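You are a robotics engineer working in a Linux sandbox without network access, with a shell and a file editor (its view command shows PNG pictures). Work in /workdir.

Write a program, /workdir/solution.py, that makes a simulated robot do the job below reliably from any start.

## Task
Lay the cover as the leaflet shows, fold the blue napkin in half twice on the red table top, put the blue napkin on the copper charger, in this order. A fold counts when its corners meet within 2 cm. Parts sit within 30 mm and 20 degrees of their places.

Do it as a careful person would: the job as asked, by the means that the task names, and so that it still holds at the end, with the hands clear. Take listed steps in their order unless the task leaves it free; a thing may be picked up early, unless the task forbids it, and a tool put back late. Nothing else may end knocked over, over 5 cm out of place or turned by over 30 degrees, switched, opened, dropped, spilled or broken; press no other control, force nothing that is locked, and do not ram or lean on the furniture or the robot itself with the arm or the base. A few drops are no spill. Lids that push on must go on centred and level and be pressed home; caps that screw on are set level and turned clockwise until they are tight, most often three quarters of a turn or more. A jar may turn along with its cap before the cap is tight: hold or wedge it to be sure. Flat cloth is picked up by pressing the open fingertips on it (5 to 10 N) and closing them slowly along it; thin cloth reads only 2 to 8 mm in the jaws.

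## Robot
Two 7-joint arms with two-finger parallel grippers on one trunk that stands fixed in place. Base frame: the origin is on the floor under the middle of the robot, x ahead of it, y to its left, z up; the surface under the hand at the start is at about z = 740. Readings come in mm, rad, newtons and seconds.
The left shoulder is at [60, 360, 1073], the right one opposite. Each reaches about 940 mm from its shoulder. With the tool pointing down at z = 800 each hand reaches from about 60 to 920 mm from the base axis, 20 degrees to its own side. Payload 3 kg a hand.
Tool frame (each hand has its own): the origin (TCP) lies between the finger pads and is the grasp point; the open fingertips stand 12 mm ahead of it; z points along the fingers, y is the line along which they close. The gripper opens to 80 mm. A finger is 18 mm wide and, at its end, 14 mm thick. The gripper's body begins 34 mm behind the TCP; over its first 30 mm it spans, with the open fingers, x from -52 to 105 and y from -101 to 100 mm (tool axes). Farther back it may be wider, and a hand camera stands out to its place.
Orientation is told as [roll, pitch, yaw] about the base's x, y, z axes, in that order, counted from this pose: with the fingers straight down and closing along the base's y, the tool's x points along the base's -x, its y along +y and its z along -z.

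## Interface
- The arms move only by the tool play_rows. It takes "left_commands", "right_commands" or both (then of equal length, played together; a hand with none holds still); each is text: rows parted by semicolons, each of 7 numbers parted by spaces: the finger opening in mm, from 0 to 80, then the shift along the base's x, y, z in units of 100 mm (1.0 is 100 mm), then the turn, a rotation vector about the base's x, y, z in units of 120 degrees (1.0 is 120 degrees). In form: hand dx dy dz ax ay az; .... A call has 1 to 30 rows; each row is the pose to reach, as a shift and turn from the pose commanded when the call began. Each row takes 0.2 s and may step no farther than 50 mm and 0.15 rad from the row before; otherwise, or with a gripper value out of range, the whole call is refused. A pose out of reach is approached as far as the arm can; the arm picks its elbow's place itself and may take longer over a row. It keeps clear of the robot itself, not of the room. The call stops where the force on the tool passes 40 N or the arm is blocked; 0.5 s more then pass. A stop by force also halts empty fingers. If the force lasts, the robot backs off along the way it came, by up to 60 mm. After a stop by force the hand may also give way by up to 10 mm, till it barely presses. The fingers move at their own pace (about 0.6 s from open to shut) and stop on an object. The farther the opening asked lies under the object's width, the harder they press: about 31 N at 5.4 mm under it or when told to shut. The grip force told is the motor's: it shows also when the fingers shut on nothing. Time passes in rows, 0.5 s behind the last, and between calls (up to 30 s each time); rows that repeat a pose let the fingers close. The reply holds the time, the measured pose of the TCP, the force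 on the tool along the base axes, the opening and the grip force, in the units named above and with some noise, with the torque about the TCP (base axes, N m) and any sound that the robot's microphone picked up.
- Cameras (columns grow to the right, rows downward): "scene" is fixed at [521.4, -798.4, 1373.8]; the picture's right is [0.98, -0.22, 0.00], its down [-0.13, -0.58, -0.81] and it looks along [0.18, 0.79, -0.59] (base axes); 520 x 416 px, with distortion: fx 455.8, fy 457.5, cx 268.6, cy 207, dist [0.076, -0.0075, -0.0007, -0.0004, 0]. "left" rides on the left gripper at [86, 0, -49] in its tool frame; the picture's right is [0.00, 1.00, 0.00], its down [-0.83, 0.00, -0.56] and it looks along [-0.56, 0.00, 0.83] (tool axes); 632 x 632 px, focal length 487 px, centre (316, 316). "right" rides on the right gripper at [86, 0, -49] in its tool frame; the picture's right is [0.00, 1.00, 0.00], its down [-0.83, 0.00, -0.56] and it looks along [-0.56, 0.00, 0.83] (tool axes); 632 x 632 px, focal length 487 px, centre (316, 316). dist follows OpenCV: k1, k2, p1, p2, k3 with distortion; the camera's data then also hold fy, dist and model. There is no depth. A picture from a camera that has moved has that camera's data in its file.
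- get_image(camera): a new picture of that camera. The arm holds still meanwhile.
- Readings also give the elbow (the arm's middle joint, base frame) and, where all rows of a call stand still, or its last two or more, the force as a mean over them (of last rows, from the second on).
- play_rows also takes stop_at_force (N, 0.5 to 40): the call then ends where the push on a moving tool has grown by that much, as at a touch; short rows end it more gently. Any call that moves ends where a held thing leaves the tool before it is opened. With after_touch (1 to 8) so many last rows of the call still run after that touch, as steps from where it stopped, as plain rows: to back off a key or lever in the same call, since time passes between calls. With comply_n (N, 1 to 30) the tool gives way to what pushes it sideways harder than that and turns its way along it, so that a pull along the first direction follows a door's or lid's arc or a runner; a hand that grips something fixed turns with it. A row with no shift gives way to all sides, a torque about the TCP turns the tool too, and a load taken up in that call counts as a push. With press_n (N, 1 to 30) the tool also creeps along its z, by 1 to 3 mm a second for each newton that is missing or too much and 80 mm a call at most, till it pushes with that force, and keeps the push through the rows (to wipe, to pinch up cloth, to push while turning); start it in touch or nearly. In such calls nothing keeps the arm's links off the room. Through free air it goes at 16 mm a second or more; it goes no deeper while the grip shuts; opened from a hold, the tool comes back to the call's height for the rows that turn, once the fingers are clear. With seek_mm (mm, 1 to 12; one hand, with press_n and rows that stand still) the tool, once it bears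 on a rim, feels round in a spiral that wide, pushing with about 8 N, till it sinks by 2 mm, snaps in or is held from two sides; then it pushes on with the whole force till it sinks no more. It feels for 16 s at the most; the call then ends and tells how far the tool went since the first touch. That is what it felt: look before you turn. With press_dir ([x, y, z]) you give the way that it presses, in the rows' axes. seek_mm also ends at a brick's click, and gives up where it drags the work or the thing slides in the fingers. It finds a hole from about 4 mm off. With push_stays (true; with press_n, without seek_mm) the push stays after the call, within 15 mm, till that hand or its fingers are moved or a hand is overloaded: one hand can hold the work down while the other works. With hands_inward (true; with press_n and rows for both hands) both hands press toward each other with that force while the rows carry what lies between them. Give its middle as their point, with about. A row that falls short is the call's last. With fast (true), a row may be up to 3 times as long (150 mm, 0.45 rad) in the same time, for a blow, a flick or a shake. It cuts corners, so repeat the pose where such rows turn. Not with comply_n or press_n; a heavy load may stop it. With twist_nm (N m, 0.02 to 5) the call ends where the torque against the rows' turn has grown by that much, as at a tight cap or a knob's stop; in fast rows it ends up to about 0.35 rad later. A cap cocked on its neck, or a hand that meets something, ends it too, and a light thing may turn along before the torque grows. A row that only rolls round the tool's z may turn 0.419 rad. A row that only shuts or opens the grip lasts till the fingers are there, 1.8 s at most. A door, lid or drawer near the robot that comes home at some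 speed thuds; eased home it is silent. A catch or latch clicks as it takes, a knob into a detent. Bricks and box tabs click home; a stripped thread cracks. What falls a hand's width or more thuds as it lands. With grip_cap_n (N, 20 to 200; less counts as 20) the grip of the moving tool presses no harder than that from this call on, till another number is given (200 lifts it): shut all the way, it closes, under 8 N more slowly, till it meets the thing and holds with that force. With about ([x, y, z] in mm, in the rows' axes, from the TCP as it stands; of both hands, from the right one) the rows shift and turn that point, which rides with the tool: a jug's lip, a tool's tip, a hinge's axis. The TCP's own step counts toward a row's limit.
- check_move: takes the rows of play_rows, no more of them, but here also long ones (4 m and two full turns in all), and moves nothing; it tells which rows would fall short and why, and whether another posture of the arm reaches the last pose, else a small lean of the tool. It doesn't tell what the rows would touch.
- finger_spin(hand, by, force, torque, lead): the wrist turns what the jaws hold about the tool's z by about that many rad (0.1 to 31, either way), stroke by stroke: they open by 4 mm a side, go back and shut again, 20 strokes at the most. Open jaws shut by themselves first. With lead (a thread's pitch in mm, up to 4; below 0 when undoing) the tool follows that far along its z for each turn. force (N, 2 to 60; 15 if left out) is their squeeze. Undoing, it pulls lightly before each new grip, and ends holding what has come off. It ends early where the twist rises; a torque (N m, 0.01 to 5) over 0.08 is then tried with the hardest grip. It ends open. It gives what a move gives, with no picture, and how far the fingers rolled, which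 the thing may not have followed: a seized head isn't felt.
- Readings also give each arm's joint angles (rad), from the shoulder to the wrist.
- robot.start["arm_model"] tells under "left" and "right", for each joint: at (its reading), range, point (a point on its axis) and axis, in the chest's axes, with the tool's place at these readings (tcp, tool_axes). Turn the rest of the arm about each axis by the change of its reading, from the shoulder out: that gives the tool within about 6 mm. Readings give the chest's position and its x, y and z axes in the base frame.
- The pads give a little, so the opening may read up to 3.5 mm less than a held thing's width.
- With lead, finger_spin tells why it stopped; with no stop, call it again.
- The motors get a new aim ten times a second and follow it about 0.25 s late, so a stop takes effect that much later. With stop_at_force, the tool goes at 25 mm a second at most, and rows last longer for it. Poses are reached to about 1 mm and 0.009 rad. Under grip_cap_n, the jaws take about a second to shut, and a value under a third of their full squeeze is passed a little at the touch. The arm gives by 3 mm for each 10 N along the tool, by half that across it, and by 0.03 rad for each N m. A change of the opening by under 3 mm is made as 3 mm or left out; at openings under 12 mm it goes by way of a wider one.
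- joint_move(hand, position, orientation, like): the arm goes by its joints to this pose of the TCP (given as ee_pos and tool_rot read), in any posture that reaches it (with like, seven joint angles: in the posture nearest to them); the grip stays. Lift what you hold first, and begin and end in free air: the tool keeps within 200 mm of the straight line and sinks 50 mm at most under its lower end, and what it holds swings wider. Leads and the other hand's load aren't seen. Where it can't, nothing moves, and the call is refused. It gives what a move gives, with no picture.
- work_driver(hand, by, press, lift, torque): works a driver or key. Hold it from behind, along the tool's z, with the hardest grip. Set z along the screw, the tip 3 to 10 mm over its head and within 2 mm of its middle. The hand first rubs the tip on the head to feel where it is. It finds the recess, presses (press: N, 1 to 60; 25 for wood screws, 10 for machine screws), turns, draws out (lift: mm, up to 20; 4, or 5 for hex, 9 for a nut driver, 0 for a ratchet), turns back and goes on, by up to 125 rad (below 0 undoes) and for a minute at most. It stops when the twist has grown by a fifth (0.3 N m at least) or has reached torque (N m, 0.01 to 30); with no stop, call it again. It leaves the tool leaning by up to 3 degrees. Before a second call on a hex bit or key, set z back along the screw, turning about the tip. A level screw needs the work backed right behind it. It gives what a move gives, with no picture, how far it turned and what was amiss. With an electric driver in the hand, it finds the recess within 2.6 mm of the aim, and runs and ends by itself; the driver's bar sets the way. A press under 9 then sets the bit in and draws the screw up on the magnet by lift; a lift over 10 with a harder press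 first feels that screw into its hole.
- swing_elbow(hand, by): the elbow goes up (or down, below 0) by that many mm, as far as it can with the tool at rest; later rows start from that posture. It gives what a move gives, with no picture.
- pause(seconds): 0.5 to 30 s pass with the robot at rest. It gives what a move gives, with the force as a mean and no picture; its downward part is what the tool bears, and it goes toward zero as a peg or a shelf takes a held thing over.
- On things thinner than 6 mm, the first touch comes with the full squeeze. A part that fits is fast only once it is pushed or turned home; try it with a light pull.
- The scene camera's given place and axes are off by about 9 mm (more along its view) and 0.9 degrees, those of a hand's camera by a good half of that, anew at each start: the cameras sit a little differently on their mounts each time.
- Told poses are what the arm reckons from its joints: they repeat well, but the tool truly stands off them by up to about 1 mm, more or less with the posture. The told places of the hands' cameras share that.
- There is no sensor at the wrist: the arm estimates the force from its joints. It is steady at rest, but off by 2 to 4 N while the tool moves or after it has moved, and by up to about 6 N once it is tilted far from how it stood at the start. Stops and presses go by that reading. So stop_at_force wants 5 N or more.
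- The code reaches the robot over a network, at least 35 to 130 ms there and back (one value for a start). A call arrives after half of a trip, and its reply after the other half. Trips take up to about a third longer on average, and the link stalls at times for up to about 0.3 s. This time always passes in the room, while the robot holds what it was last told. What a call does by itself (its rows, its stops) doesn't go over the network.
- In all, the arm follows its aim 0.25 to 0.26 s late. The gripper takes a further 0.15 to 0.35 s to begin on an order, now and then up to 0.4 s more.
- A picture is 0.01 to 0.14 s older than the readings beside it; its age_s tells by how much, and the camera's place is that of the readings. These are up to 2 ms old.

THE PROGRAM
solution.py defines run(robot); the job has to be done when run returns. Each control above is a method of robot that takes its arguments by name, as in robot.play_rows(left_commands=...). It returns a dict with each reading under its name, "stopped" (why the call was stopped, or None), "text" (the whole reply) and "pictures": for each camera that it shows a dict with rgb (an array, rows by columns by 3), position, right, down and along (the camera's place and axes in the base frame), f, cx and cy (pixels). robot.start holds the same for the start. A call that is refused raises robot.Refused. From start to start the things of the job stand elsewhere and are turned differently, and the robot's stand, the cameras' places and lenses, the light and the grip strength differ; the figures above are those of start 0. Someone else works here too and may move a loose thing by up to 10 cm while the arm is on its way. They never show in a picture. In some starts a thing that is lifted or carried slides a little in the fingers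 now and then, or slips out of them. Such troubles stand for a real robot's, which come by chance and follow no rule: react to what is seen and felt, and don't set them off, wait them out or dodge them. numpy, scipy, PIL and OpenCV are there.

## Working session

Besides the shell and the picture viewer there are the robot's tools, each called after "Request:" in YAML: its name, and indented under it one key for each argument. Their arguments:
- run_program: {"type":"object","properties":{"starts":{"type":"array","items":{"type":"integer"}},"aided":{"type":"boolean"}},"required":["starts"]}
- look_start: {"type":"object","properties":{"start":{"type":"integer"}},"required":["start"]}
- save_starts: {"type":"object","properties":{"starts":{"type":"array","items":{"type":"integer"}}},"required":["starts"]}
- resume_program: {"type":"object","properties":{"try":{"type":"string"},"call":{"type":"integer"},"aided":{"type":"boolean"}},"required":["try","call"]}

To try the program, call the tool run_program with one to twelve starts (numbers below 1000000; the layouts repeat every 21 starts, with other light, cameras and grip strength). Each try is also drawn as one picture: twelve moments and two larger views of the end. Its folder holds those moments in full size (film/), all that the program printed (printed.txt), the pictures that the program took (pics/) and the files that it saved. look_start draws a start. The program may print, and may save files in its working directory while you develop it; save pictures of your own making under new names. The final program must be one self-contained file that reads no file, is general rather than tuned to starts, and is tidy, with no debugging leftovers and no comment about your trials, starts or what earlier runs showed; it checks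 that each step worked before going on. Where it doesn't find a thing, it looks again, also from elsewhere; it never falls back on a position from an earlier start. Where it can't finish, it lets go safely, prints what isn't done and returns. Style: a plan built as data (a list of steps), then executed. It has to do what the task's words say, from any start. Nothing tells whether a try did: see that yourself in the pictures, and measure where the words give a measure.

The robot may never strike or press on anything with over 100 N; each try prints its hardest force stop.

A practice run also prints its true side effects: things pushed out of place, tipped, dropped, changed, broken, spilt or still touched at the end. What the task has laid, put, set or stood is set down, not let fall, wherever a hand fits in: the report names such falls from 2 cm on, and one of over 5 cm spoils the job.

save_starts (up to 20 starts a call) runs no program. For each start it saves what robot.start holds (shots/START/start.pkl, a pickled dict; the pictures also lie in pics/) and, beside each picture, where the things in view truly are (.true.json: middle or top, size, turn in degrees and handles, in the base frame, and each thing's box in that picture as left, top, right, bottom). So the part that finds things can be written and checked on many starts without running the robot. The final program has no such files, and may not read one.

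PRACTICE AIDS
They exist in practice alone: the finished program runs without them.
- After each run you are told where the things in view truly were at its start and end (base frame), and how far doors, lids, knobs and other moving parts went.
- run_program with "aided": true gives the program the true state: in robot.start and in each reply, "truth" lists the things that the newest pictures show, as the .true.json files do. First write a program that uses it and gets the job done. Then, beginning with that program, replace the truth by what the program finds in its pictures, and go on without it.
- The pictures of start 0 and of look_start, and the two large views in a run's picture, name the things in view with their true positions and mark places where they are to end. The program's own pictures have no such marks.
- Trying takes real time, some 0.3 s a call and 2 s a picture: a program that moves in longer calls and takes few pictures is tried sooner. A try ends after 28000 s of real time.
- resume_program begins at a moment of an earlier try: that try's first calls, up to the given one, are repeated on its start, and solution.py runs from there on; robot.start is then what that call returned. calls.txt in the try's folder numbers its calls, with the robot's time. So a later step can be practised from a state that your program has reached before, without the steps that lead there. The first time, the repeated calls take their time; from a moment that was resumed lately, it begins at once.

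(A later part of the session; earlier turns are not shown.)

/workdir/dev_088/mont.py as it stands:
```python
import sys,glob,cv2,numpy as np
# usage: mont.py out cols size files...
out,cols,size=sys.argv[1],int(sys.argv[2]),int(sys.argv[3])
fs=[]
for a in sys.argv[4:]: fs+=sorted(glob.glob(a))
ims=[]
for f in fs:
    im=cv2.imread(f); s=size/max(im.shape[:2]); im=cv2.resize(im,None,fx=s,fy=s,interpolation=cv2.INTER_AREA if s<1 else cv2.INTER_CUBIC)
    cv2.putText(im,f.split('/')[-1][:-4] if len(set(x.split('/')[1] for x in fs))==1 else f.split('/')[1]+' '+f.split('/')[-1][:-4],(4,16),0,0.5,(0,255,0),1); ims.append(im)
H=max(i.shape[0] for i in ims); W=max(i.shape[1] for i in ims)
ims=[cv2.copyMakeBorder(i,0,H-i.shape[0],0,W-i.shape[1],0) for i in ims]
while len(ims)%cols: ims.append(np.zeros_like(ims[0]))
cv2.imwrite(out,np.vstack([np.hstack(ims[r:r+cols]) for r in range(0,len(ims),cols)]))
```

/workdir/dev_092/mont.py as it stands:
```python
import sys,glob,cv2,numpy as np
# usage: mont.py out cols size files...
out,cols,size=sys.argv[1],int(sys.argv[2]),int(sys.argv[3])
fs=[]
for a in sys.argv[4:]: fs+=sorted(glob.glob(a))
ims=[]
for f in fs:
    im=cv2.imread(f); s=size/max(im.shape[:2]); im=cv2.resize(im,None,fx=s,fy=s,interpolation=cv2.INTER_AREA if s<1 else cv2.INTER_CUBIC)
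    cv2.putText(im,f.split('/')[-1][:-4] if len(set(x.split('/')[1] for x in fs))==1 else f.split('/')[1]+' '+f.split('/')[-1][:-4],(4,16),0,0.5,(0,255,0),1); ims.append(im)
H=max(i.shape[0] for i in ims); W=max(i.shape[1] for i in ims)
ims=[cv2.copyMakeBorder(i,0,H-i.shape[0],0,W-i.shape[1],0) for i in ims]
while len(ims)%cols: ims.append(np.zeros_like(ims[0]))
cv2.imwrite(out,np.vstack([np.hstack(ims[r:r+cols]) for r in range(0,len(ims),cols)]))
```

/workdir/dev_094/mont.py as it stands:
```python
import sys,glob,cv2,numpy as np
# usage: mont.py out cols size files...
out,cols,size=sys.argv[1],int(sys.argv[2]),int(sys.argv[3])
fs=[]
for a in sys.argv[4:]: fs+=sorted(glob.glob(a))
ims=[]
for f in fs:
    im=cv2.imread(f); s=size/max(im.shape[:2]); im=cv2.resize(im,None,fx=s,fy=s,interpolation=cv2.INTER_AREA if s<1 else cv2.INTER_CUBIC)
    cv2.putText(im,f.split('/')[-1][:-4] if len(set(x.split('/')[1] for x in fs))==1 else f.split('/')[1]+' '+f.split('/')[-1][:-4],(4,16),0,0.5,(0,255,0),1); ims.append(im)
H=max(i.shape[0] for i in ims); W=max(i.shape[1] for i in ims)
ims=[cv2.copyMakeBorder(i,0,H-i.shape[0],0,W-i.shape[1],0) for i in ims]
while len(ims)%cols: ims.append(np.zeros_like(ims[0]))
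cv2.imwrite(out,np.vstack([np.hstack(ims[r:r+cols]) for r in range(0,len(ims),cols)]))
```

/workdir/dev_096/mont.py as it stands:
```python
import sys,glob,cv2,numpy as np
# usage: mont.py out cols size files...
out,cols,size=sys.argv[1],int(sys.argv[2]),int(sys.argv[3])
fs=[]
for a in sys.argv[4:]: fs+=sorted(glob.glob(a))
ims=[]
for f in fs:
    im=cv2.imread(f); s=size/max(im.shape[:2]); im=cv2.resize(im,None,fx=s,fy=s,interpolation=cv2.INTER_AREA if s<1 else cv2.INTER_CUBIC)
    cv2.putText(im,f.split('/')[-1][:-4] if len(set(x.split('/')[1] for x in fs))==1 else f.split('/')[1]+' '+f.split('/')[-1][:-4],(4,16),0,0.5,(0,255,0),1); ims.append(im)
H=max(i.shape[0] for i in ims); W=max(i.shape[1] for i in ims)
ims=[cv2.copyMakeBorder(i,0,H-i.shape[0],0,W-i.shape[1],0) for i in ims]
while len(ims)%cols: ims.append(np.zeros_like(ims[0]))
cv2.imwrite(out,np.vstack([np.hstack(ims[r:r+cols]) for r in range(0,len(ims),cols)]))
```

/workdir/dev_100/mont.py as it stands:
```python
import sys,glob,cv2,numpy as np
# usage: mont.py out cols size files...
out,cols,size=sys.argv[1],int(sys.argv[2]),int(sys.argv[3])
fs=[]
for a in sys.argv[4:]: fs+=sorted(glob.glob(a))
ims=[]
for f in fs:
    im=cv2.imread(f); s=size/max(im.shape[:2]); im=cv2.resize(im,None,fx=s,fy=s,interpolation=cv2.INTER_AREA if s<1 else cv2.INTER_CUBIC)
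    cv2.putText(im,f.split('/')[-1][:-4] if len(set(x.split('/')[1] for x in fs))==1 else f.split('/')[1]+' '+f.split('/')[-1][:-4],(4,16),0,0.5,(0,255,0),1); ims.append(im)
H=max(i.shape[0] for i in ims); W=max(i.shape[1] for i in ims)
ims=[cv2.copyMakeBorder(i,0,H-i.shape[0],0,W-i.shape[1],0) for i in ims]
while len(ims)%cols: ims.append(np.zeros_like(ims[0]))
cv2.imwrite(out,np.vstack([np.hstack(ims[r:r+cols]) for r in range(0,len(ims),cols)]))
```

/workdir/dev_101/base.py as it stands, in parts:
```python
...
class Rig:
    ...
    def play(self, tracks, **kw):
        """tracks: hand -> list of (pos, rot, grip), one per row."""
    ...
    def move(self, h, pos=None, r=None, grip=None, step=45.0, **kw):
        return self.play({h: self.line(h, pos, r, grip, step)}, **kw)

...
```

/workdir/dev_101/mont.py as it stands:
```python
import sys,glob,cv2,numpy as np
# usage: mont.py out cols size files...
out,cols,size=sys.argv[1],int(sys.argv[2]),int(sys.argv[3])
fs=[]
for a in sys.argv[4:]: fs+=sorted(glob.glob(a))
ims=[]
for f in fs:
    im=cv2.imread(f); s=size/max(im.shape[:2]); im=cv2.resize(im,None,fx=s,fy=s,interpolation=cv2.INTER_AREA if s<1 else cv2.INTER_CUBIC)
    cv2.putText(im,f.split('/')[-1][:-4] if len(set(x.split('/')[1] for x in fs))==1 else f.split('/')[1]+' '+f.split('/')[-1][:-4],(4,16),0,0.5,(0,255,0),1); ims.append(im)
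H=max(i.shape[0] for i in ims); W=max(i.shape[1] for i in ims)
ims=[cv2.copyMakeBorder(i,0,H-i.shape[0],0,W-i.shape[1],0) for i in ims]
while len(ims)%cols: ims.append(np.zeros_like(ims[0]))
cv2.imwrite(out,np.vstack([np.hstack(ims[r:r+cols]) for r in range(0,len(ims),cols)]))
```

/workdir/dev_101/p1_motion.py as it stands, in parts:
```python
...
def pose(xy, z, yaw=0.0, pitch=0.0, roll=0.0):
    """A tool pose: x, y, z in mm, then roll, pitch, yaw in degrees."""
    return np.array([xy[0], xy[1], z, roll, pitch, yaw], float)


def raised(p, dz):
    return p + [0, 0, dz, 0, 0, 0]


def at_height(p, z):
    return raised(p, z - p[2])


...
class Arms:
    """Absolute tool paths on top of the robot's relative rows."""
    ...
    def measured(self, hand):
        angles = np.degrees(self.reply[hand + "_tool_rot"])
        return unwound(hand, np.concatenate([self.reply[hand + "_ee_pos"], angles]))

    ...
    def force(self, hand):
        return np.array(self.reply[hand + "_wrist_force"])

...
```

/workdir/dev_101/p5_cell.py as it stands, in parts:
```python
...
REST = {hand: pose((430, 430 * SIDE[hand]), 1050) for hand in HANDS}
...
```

View /workdir/tmp/a.png

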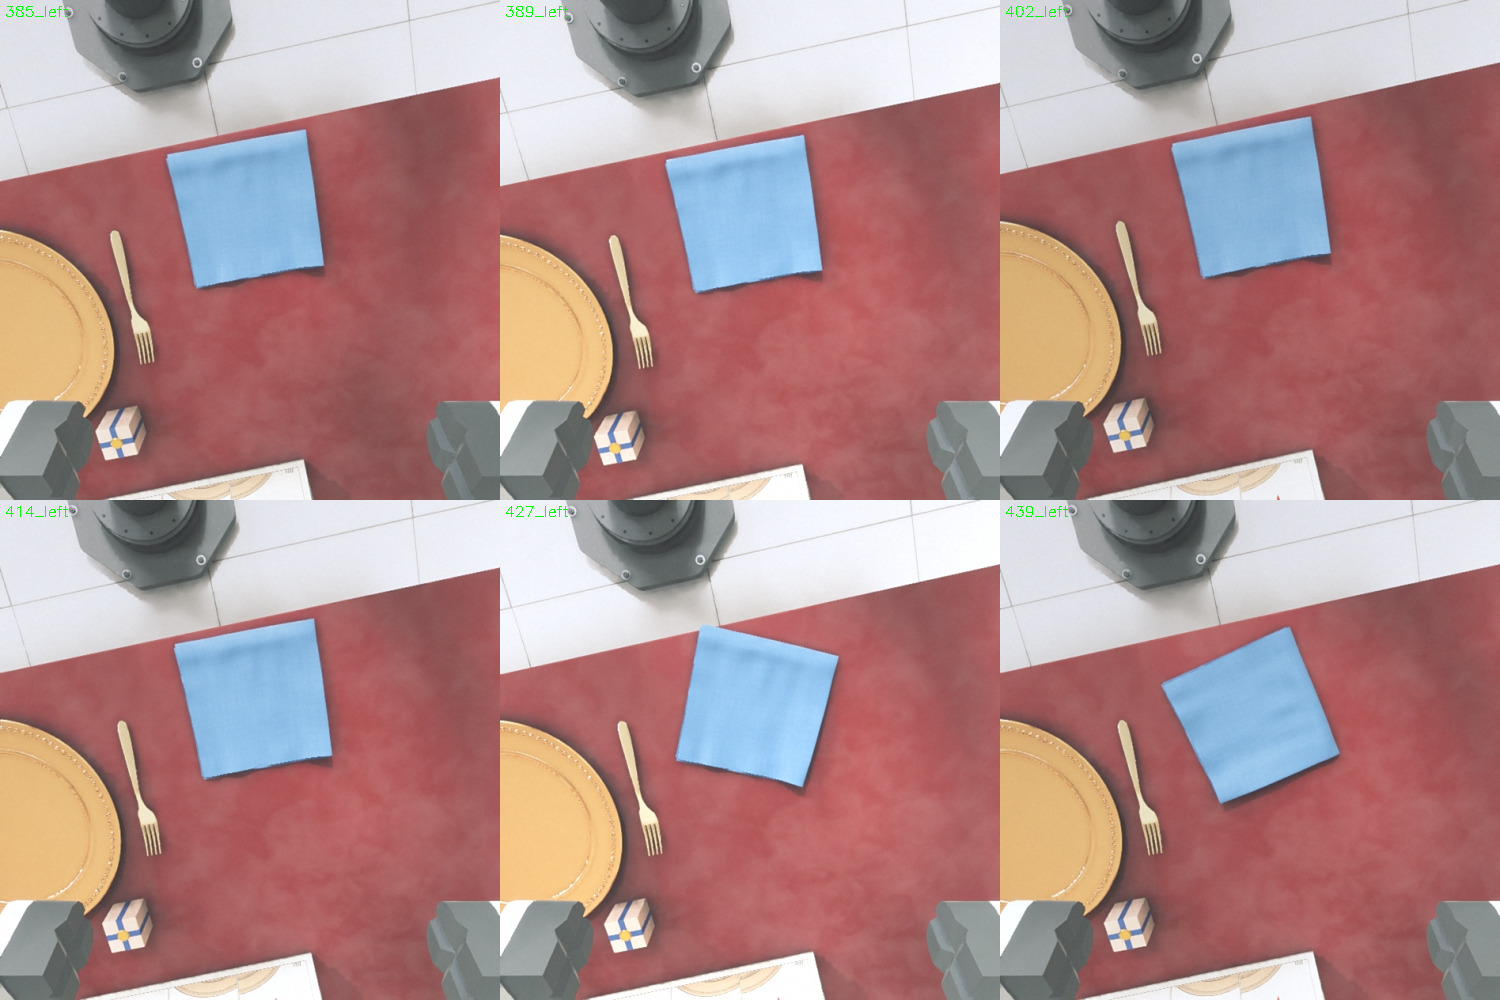

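View /workdir/runs/101_start21029/film.png

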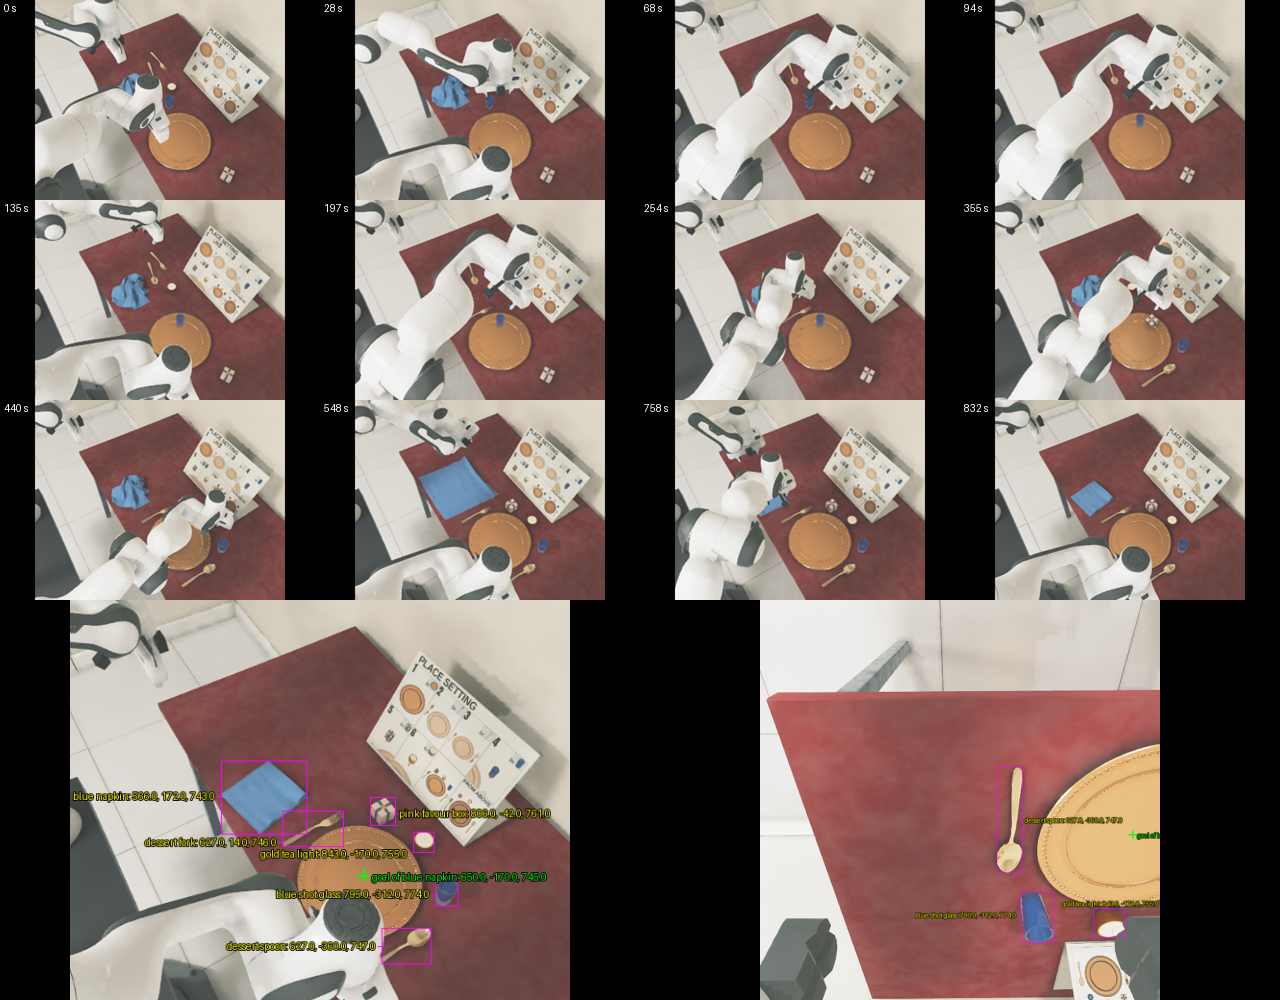

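```bash
cd /workdir; cat > dev/e28.py <<'E'


def run(robot):
    g = Arms(robot)
    def st(tag, s=None):
        m = g.measured('right')
        print(tag, np.round(m[[0, 1, 2, 3, 4]], 1).tolist(), np.round(g.force('right'), 1).tolist(), (s or '')[:22])
    g.move('left', REST['left']); g.move('right', REST['right'])
    a, b, c = pose((534, 73), 0, 88), pose((534, 84), 0, 88), pose((478, 125), 0, 38)
    g.move('right', pose((548, 61), 892, 88), at_height(a, 790), opening=80.0)
    for z in (753, 754, 755):
        g.move('right', at_height(a, 761), step=12.0)
        g.move('right', at_height(a, z), step=2.0); st('at %d' % z)
        s = g.move('right', *[at_height(p, z) for p in np.linspace(b, c, 24)], step=8.0); st('  turned', s)
        g.move('right', raised(g.aim['right'], 40), at_height(a, 790))
    for p in (a, c):
        g.move('right', at_height(p, 790), at_height(p, 757), step=12.0); st('over')
        s = g.move('right', at_height(p, 748), step=1.0, stop_at_force=5.0); st('  touch', s)
        g.play({'right': [g.aim['right']] * 4}, press_n=5.0); st('  pressed')
        g.move('right', raised(g.aim['right'], 40))
E
./mk2.sh e28.py; p=runs/101_start21018/pics; python3 dev/mont.py tmp/b.png 3 500 $p/059_left.png $p/076_left.png $p/078_left.png $p/083_left.png $p/086_left.png $p/091_left.png
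```

```text
2261 ../solution.py
```

Request:
run_program:
  starts: [21029,21006,9010,21013,21021,21016]
  aided: true

```text
start 21029: the program ran to its end; ended at 45 s after 23 calls; force stops 1, the hardest at 40 N; side effects: none; picture: runs/102_start21029/film.png
truly, at the start (base frame, mm): dessert fork middle [826.0, 331.0, 746.0], turned -89.0 degrees; dessert spoon middle [746.0, 268.0, 747.0], turned -106.0 degrees; blue shot glass middle [713.0, 27.0, 774.0], turned -128.0 degrees; pink favour box middle [733.0, -426.0, 761.0], turned -62.0 degrees; gold tea light middle [781.0, 112.0, 755.0], turned -70.0 degrees; blue napkin middle [588.0, 220.0, 758.0], its own corners [[619.0, 304.0, 742.0], [673.0, 174.0, 741.0], [638.0, 104.0, 741.0], [505.0, 228.0, 741.0]], 29% lying open; red table top top [810.0, 0.0, 740.0], turned -90.0 degrees; cover charger top [650.0, -170.0, 745.0], turned -90.0 degrees; copper charger middle [650.0, -170.0, 747.0], turned -90.0 degrees
truly, at the end (base frame, mm): dessert fork middle [826.0, 331.0, 746.0], turned -89.0 degrees; dessert spoon middle [746.0, 268.0, 747.0], turned -106.0 degrees; blue shot glass middle [713.0, 27.0, 774.0], turned -128.0 degrees; pink favour box middle [733.0, -426.0, 761.0], turned -62.0 degrees; gold tea light middle [781.0, 112.0, 755.0], turned -70.0 degrees; blue napkin middle [588.0, 220.0, 758.0], its own corners [[619.0, 304.0, 742.0], [673.0, 174.0, 741.0], [638.0, 104.0, 741.0], [505.0, 228.0, 741.0]], 29% lying open; red table top top [810.0, 0.0, 740.0], turned -90.0 degrees; cover charger top [650.0, -170.0, 745.0], turned -90.0 degrees; copper charger middle [650.0, -170.0, 747.0], turned -90.0 degrees
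at 753 [534.5, 73.6, 753.7, 0.0, -0.2] [0.4, -1.4, 2.3] 
  turned [533.7, 80.1, 753.6, 0.0, -0.1] [0.0, -1.1, 0.2] stopped in row 3 (righ
at 754 [534.0, 72.4, 754.1, 0.0, -0.2] [0.3, -2.2, -0.7] 
  turned [478.3, 124.6, 754.3, 0.2, -0.1] [1.0, -0.8, -0.1] 
at 755 [534.4, 72.8, 754.8, -0.1, 0.2] [0.1, -1.1, 0.0] 
  turned [478.6, 124.6, 755.6, -0.2, 0.0] [1.7, -1.4, -0.1] 
over [534.3, 73.0, 757.1, -0.2, 0.0] [0.9, -0.7, 1.1] 
  touch [534.2, 73.1, 753.6, -0.1, 0.0] [0.7, -1.1, 1.8] stopped in row 7 (righ
  pressed [534.8, 73.3, 753.5, 0.0, 0.0] [0.2, -1.5, 4.9] 
over [477.8, 126.4, 757.5, -0.1, -0.3] [0.0, -0.8, -0.4] 
  touch [477.5, 126.2, 753.7, -0.1, -0.2] [0.1, -0.3, 0.7] stopped in row 7 (righ
  pressed [477.6, 126.3, 753.6, 0.1, -0.2] [-0.8, -1.4, 4.8]

start 21006: the program ran to its end; ended at 50 s after 23 calls; force stops 0; side effects: none; picture: runs/102_start21006/film.png
truly, at the start (base frame, mm): dessert fork middle [851.0, 334.0, 746.0], turned -79.0 degrees; dessert spoon middle [769.0, 304.0, 747.0], turned -81.0 degrees; blue shot glass middle [712.0, 153.0, 774.0], turned -67.0 degrees; pink favour box middle [817.0, -429.0, 761.0], turned -48.0 degrees; gold tea light middle [795.0, 77.0, 755.0], turned -83.0 degrees; blue napkin middle [588.0, 220.0, 758.0], its own corners [[619.0, 304.0, 742.0], [673.0, 174.0, 741.0], [638.0, 104.0, 741.0], [505.0, 228.0, 741.0]], 29% lying open; red table top top [810.0, 0.0, 740.0], turned -90.0 degrees; cover charger top [650.0, -170.0, 745.0], turned -90.0 degrees; copper charger middle [650.0, -170.0, 747.0], turned -90.0 degrees
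truly, at the end (base frame, mm): dessert fork middle [851.0, 334.0, 746.0], turned -79.0 degrees; dessert spoon middle [769.0, 304.0, 747.0], turned -81.0 degrees; blue shot glass middle [712.0, 153.0, 774.0], turned -67.0 degrees; pink favour box middle [817.0, -429.0, 761.0], turned -48.0 degrees; gold tea light middle [795.0, 77.0, 755.0], turned -83.0 degrees; blue napkin middle [588.0, 220.0, 758.0], its own corners [[619.0, 304.0, 742.0], [673.0, 174.0, 741.0], [638.0, 104.0, 741.0], [505.0, 228.0, 741.0]], 29% lying open; red table top top [810.0, 0.0, 740.0], turned -90.0 degrees; cover charger top [650.0, -170.0, 745.0], turned -90.0 degrees; copper charger middle [650.0, -170.0, 747.0], turned -90.0 degrees
at 753 [533.8, 72.9, 753.4, 0.0, 0.0] [0.4, -0.1, -0.7] 
  turned [478.1, 125.3, 753.3, 0.2, 0.1] [-0.2, 1.5, -0.7] 
at 754 [533.8, 73.3, 753.7, -0.3, 0.1] [-0.4, 0.8, -1.0] 
  turned [477.9, 125.1, 754.0, 0.2, -0.1] [0.5, -0.3, -1.5] 
at 755 [533.9, 73.3, 754.7, -0.1, 0.0] [-0.1, -0.1, 0.4] 
  turned [478.4, 125.1, 755.3, 0.0, 0.0] [0.6, 1.0, -1.2] 
over [533.9, 73.0, 756.6, 0.0, 0.0] [0.2, 0.1, -1.9] 
  touch [534.0, 72.7, 752.8, 0.1, 0.0] [0.5, -0.3, -1.4] stopped in row 7 (righ
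  pressed [535.1, 73.4, 753.0, 0.1, -0.1] [1.2, -0.2, 5.2] 
over [478.3, 125.8, 757.5, 0.0, 0.0] [0.3, 0.3, -0.3] 
  touch [478.3, 125.8, 753.0, 0.1, 0.1] [0.5, -0.2, -0.3] stopped in row 8 (righ
  pressed [478.3, 126.4, 752.8, 0.1, 0.0] [-1.0, -2.0, 6.0]

start 9010: the program ran to its end; ended at 51 s after 23 calls; force stops 0; side effects: none; picture: runs/102_start9010/film.png
truly, at the start (base frame, mm): dessert fork middle [843.0, 246.0, 746.0], turned -92.0 degrees; dessert spoon middle [742.0, 292.0, 747.0], turned -111.0 degrees; blue shot glass middle [712.0, 145.0, 774.0], turned -82.0 degrees; pink favour box middle [890.0, -281.0, 761.0], turned -88.0 degrees; gold tea light middle [766.0, 45.0, 755.0], turned -119.0 degrees; blue napkin middle [588.0, 220.0, 758.0], its own corners [[619.0, 304.0, 742.0], [673.0, 174.0, 741.0], [638.0, 104.0, 741.0], [505.0, 228.0, 741.0]], 29% lying open; red table top top [810.0, 0.0, 740.0], turned -90.0 degrees; cover charger top [650.0, -170.0, 745.0], turned -90.0 degrees; copper charger middle [650.0, -170.0, 747.0], turned -90.0 degrees; leaflet middle [1038.0, -25.0, 873.0], turned -95.0 degrees
truly, at the end (base frame, mm): dessert fork middle [843.0, 246.0, 746.0], turned -92.0 degrees; dessert spoon middle [742.0, 292.0, 747.0], turned -111.0 degrees; blue shot glass middle [712.0, 145.0, 774.0], turned -82.0 degrees; pink favour box middle [890.0, -281.0, 761.0], turned -88.0 degrees; gold tea light middle [766.0, 45.0, 755.0], turned -119.0 degrees; blue napkin middle [588.0, 220.0, 758.0], its own corners [[619.0, 304.0, 742.0], [673.0, 174.0, 741.0], [638.0, 104.0, 741.0], [505.0, 228.0, 741.0]], 29% lying open; red table top top [810.0, 0.0, 740.0], turned -90.0 degrees; cover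 charger top [650.0, -170.0, 745.0], turned -90.0 degrees; copper charger middle [650.0, -170.0, 747.0], turned -90.0 degrees
at 753 [533.9, 73.3, 753.1, 0.1, -0.1] [-1.9, -0.1, 1.3] 
  turned [478.4, 124.9, 753.5, 0.3, 0.0] [-0.2, 0.3, 0.4] 
at 754 [533.9, 72.9, 754.4, 0.2, -0.1] [-1.6, -0.2, 2.4] 
  turned [478.2, 125.1, 754.5, 0.1, 0.2] [-1.5, -0.4, 3.0] 
at 755 [533.5, 73.3, 755.1, -0.1, -0.1] [-1.2, -0.1, 2.5] 
  turned [478.6, 125.1, 755.8, 0.2, -0.1] [-2.4, -1.4, 1.0] 
over [533.9, 73.1, 757.5, 0.0, -0.3] [-1.1, 0.5, 1.6] 
  touch [533.9, 73.0, 753.0, -0.1, -0.2] [-0.9, 0.7, 1.4] stopped in row 9 (righ
  pressed [534.5, 73.2, 753.2, -0.1, -0.3] [-1.9, -0.8, 5.3] 
over [477.5, 126.0, 757.7, 0.2, 0.1] [-1.4, 0.5, 1.4] 
  touch [477.5, 126.2, 753.2, 0.1, 0.1] [-2.0, 1.2, 3.0] stopped in row 8 (righ
  pressed [477.6, 126.3, 753.1, 0.0, 0.0] [-2.6, 1.3, 5.0]

start 21013: the program ran to its end; ended at 51 s after 23 calls; force stops 0; side effects: none; picture: runs/102_start21013/film.png
truly, at the start (base frame, mm): dessert fork middle [850.0, 287.0, 746.0], turned -96.0 degrees; dessert spoon middle [761.0, 247.0, 747.0], turned -101.0 degrees; blue shot glass middle [680.0, 106.0, 774.0], turned -60.0 degrees; pink favour box middle [670.0, -462.0, 761.0], turned -80.0 degrees; gold tea light middle [842.0, -21.0, 755.0], turned -86.0 degrees; blue napkin middle [588.0, 220.0, 758.0], its own corners [[619.0, 304.0, 742.0], [673.0, 174.0, 741.0], [638.0, 104.0, 741.0], [505.0, 228.0, 741.0]], 29% lying open; red table top top [810.0, 0.0, 740.0], turned -90.0 degrees; cover charger top [650.0, -170.0, 745.0], turned -90.0 degrees; copper charger middle [650.0, -170.0, 747.0], turned -90.0 degrees
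truly, at the end (base frame, mm): dessert fork middle [850.0, 287.0, 746.0], turned -96.0 degrees; dessert spoon middle [761.0, 247.0, 747.0], turned -101.0 degrees; blue shot glass middle [680.0, 106.0, 774.0], turned -60.0 degrees; pink favour box middle [670.0, -462.0, 761.0], turned -80.0 degrees; gold tea light middle [842.0, -21.0, 755.0], turned -86.0 degrees; blue napkin middle [588.0, 220.0, 758.0], its own corners [[619.0, 304.0, 742.0], [673.0, 174.0, 741.0], [638.0, 104.0, 741.0], [505.0, 228.0, 741.0]], 29% lying open; red table top top [810.0, 0.0, 740.0], turned -90.0 degrees; cover charger top [650.0, -170.0, 745.0], turned -90.0 degrees; copper charger middle [650.0, -170.0, 747.0], turned -90.0 degrees
at 753 [534.3, 73.2, 753.4, 0.1, 0.0] [0.0, -0.8, 2.9] 
  turned [478.2, 125.3, 752.9, -0.1, 0.2] [1.0, 1.5, 2.2] 
at 754 [534.1, 73.1, 754.2, -0.1, -0.2] [0.3, -0.1, 2.3] 
  turned [478.2, 125.1, 754.3, 0.0, -0.2] [1.5, -0.2, 0.6] 
at 755 [534.3, 73.1, 754.7, 0.1, 0.2] [0.0, 1.1, 3.7] 
  turned [478.5, 125.1, 755.2, 0.2, -0.2] [0.7, 1.0, 0.7] 
over [533.9, 72.8, 756.8, -0.1, -0.1] [-1.0, 0.9, 3.7] 
  touch [534.1, 73.1, 752.3, 0.0, -0.1] [-1.4, -0.2, 3.2] stopped in row 8 (righ
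  pressed [534.3, 73.2, 752.3, 0.0, -0.1] [-1.4, -0.6, 6.5] 
over [478.4, 125.8, 758.3, 0.0, 0.1] [0.2, 0.4, 1.4] 
  touch [478.4, 125.5, 752.4, 0.0, 0.2] [-0.1, 0.6, 2.9] stopped in row 8 (righ
  pressed [478.5, 125.6, 752.4, 0.0, 0.1] [-0.1, 0.7, 5.1]

start 21021: the program ran to its end; ended at 53 s after 23 calls; force stops 0; side effects: none; picture: runs/102_start21021/film.png
truly, at the start (base frame, mm): dessert fork middle [831.0, 275.0, 746.0], turned -92.0 degrees; dessert spoon middle [764.0, 339.0, 747.0], turned -94.0 degrees; blue shot glass middle [736.0, 136.0, 774.0], turned -62.0 degrees; pink favour box middle [856.0, -436.0, 761.0], turned -82.0 degrees; gold tea light middle [813.0, 103.0, 755.0], turned -95.0 degrees; blue napkin middle [588.0, 220.0, 758.0], its own corners [[619.0, 304.0, 742.0], [673.0, 174.0, 741.0], [638.0, 104.0, 741.0], [505.0, 228.0, 741.0]], 29% lying open; red table top top [810.0, 0.0, 740.0], turned -90.0 degrees; cover charger top [650.0, -170.0, 745.0], turned -90.0 degrees; copper charger middle [650.0, -170.0, 747.0], turned -90.0 degrees
truly, at the end (base frame, mm): dessert fork middle [831.0, 275.0, 746.0], turned -92.0 degrees; dessert spoon middle [764.0, 339.0, 747.0], turned -94.0 degrees; blue shot glass middle [736.0, 136.0, 774.0], turned -62.0 degrees; pink favour box middle [856.0, -436.0, 761.0], turned -82.0 degrees; gold tea light middle [813.0, 103.0, 755.0], turned -95.0 degrees; blue napkin middle [588.0, 220.0, 758.0], its own corners [[619.0, 304.0, 742.0], [673.0, 174.0, 741.0], [638.0, 104.0, 741.0], [505.0, 228.0, 741.0]], 29% lying open; red table top top [810.0, 0.0, 740.0], turned -90.0 degrees; cover charger top [650.0, -170.0, 745.0], turned -90.0 degrees; copper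 charger middle [650.0, -170.0, 747.0], turned -90.0 degrees
at 753 [534.3, 73.3, 753.2, 0.0, -0.1] [-0.2, -0.5, -1.0] 
  turned [477.9, 125.6, 753.7, -0.1, -0.1] [-0.3, -1.4, -0.8] 
at 754 [533.9, 73.9, 754.3, 0.0, 0.1] [0.4, 0.9, 0.8] 
  turned [478.2, 125.4, 754.5, 0.0, -0.2] [0.9, 0.3, -0.1] 
at 755 [533.6, 73.7, 755.2, -0.1, 0.1] [0.1, -0.7, -0.9] 
  turned [477.9, 125.7, 755.5, -0.1, -0.1] [0.6, 0.2, 0.1] 
over [534.1, 73.1, 757.2, 0.0, 0.1] [0.1, 0.5, 0.2] 
  touch [534.0, 72.9, 752.2, 0.0, 0.1] [-0.1, 0.0, 0.4] stopped in row 8 (righ
  pressed [534.3, 73.8, 752.3, 0.0, 0.0] [-3.6, -1.9, 5.2] 
over [479.0, 125.6, 757.4, -0.1, -0.2] [-1.2, 0.3, 0.6] 
  touch [478.7, 125.6, 752.5, 0.0, -0.2] [-0.1, 0.4, -0.6] stopped in row 9 (righ
  pressed [478.7, 125.8, 752.4, 0.0, -0.2] [-1.9, -1.8, 5.9]

start 21016: the program ran to its end; ended at 52 s after 23 calls; force stops 0; side effects: none; picture: runs/102_start21016/film.png
truly, at the start (base frame, mm): dessert fork middle [817.0, 240.0, 746.0], turned -72.0 degrees; dessert spoon middle [730.0, 327.0, 747.0], turned -83.0 degrees; blue shot glass middle [734.0, 144.0, 774.0], turned -102.0 degrees; pink favour box middle [872.0, -389.0, 761.0], turned -56.0 degrees; gold tea light middle [762.0, 44.0, 755.0], turned -113.0 degrees; blue napkin middle [588.0, 220.0, 758.0], its own corners [[619.0, 305.0, 742.0], [673.0, 174.0, 741.0], [638.0, 104.0, 741.0], [505.0, 228.0, 741.0]], 29% lying open; red table top top [810.0, 0.0, 740.0], turned -90.0 degrees; cover charger top [650.0, -170.0, 745.0], turned -90.0 degrees; copper charger middle [650.0, -170.0, 747.0], turned -90.0 degrees
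truly, at the end (base frame, mm): dessert fork middle [817.0, 240.0, 746.0], turned -72.0 degrees; dessert spoon middle [730.0, 327.0, 747.0], turned -83.0 degrees; blue shot glass middle [734.0, 144.0, 774.0], turned -102.0 degrees; pink favour box middle [872.0, -389.0, 761.0], turned -56.0 degrees; gold tea light middle [762.0, 44.0, 755.0], turned -113.0 degrees; blue napkin middle [588.0, 220.0, 758.0], its own corners [[619.0, 305.0, 742.0], [673.0, 174.0, 741.0], [638.0, 104.0, 741.0], [505.0, 228.0, 741.0]], 29% lying open; red table top top [810.0, 0.0, 740.0], turned -90.0 degrees; cover charger top [650.0, -170.0, 745.0], turned -90.0 degrees; copper charger middle [650.0, -170.0, 747.0], turned -90.0 degrees
at 753 [533.8, 72.9, 752.7, -0.1, -0.2] [0.6, -0.4, 0.4] 
  turned [478.2, 124.6, 752.8, 0.0, -0.1] [-1.3, -0.6, -0.8] 
at 754 [534.3, 72.7, 753.5, 0.2, 0.0] [-0.5, -0.6, 0.2] 
  turned [477.3, 125.3, 754.0, 0.1, -0.3] [-0.5, -1.3, 0.7] 
at 755 [533.9, 73.5, 754.7, -0.1, 0.1] [-1.8, -0.2, 2.6] 
  turned [477.8, 125.0, 754.8, 0.2, 0.0] [0.4, 0.5, 0.2] 
over [533.7, 73.1, 757.1, 0.1, 0.0] [-0.8, 1.6, 1.7] 
  touch [534.1, 73.1, 751.9, 0.0, 0.0] [-1.2, -0.4, 0.4] stopped in row 8 (righ
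  pressed [534.9, 73.5, 752.0, 0.0, 0.0] [-1.5, -0.3, 4.2] 
over [477.5, 124.9, 758.0, -0.1, -0.1] [-1.8, -0.8, 1.0] 
  touch [477.5, 124.9, 752.3, 0.0, 0.0] [-0.7, 0.8, 0.9] stopped in row 9 (righ
  pressed [477.6, 125.2, 752.3, 0.0, -0.1] [-1.8, 0.1, 4.8]
```

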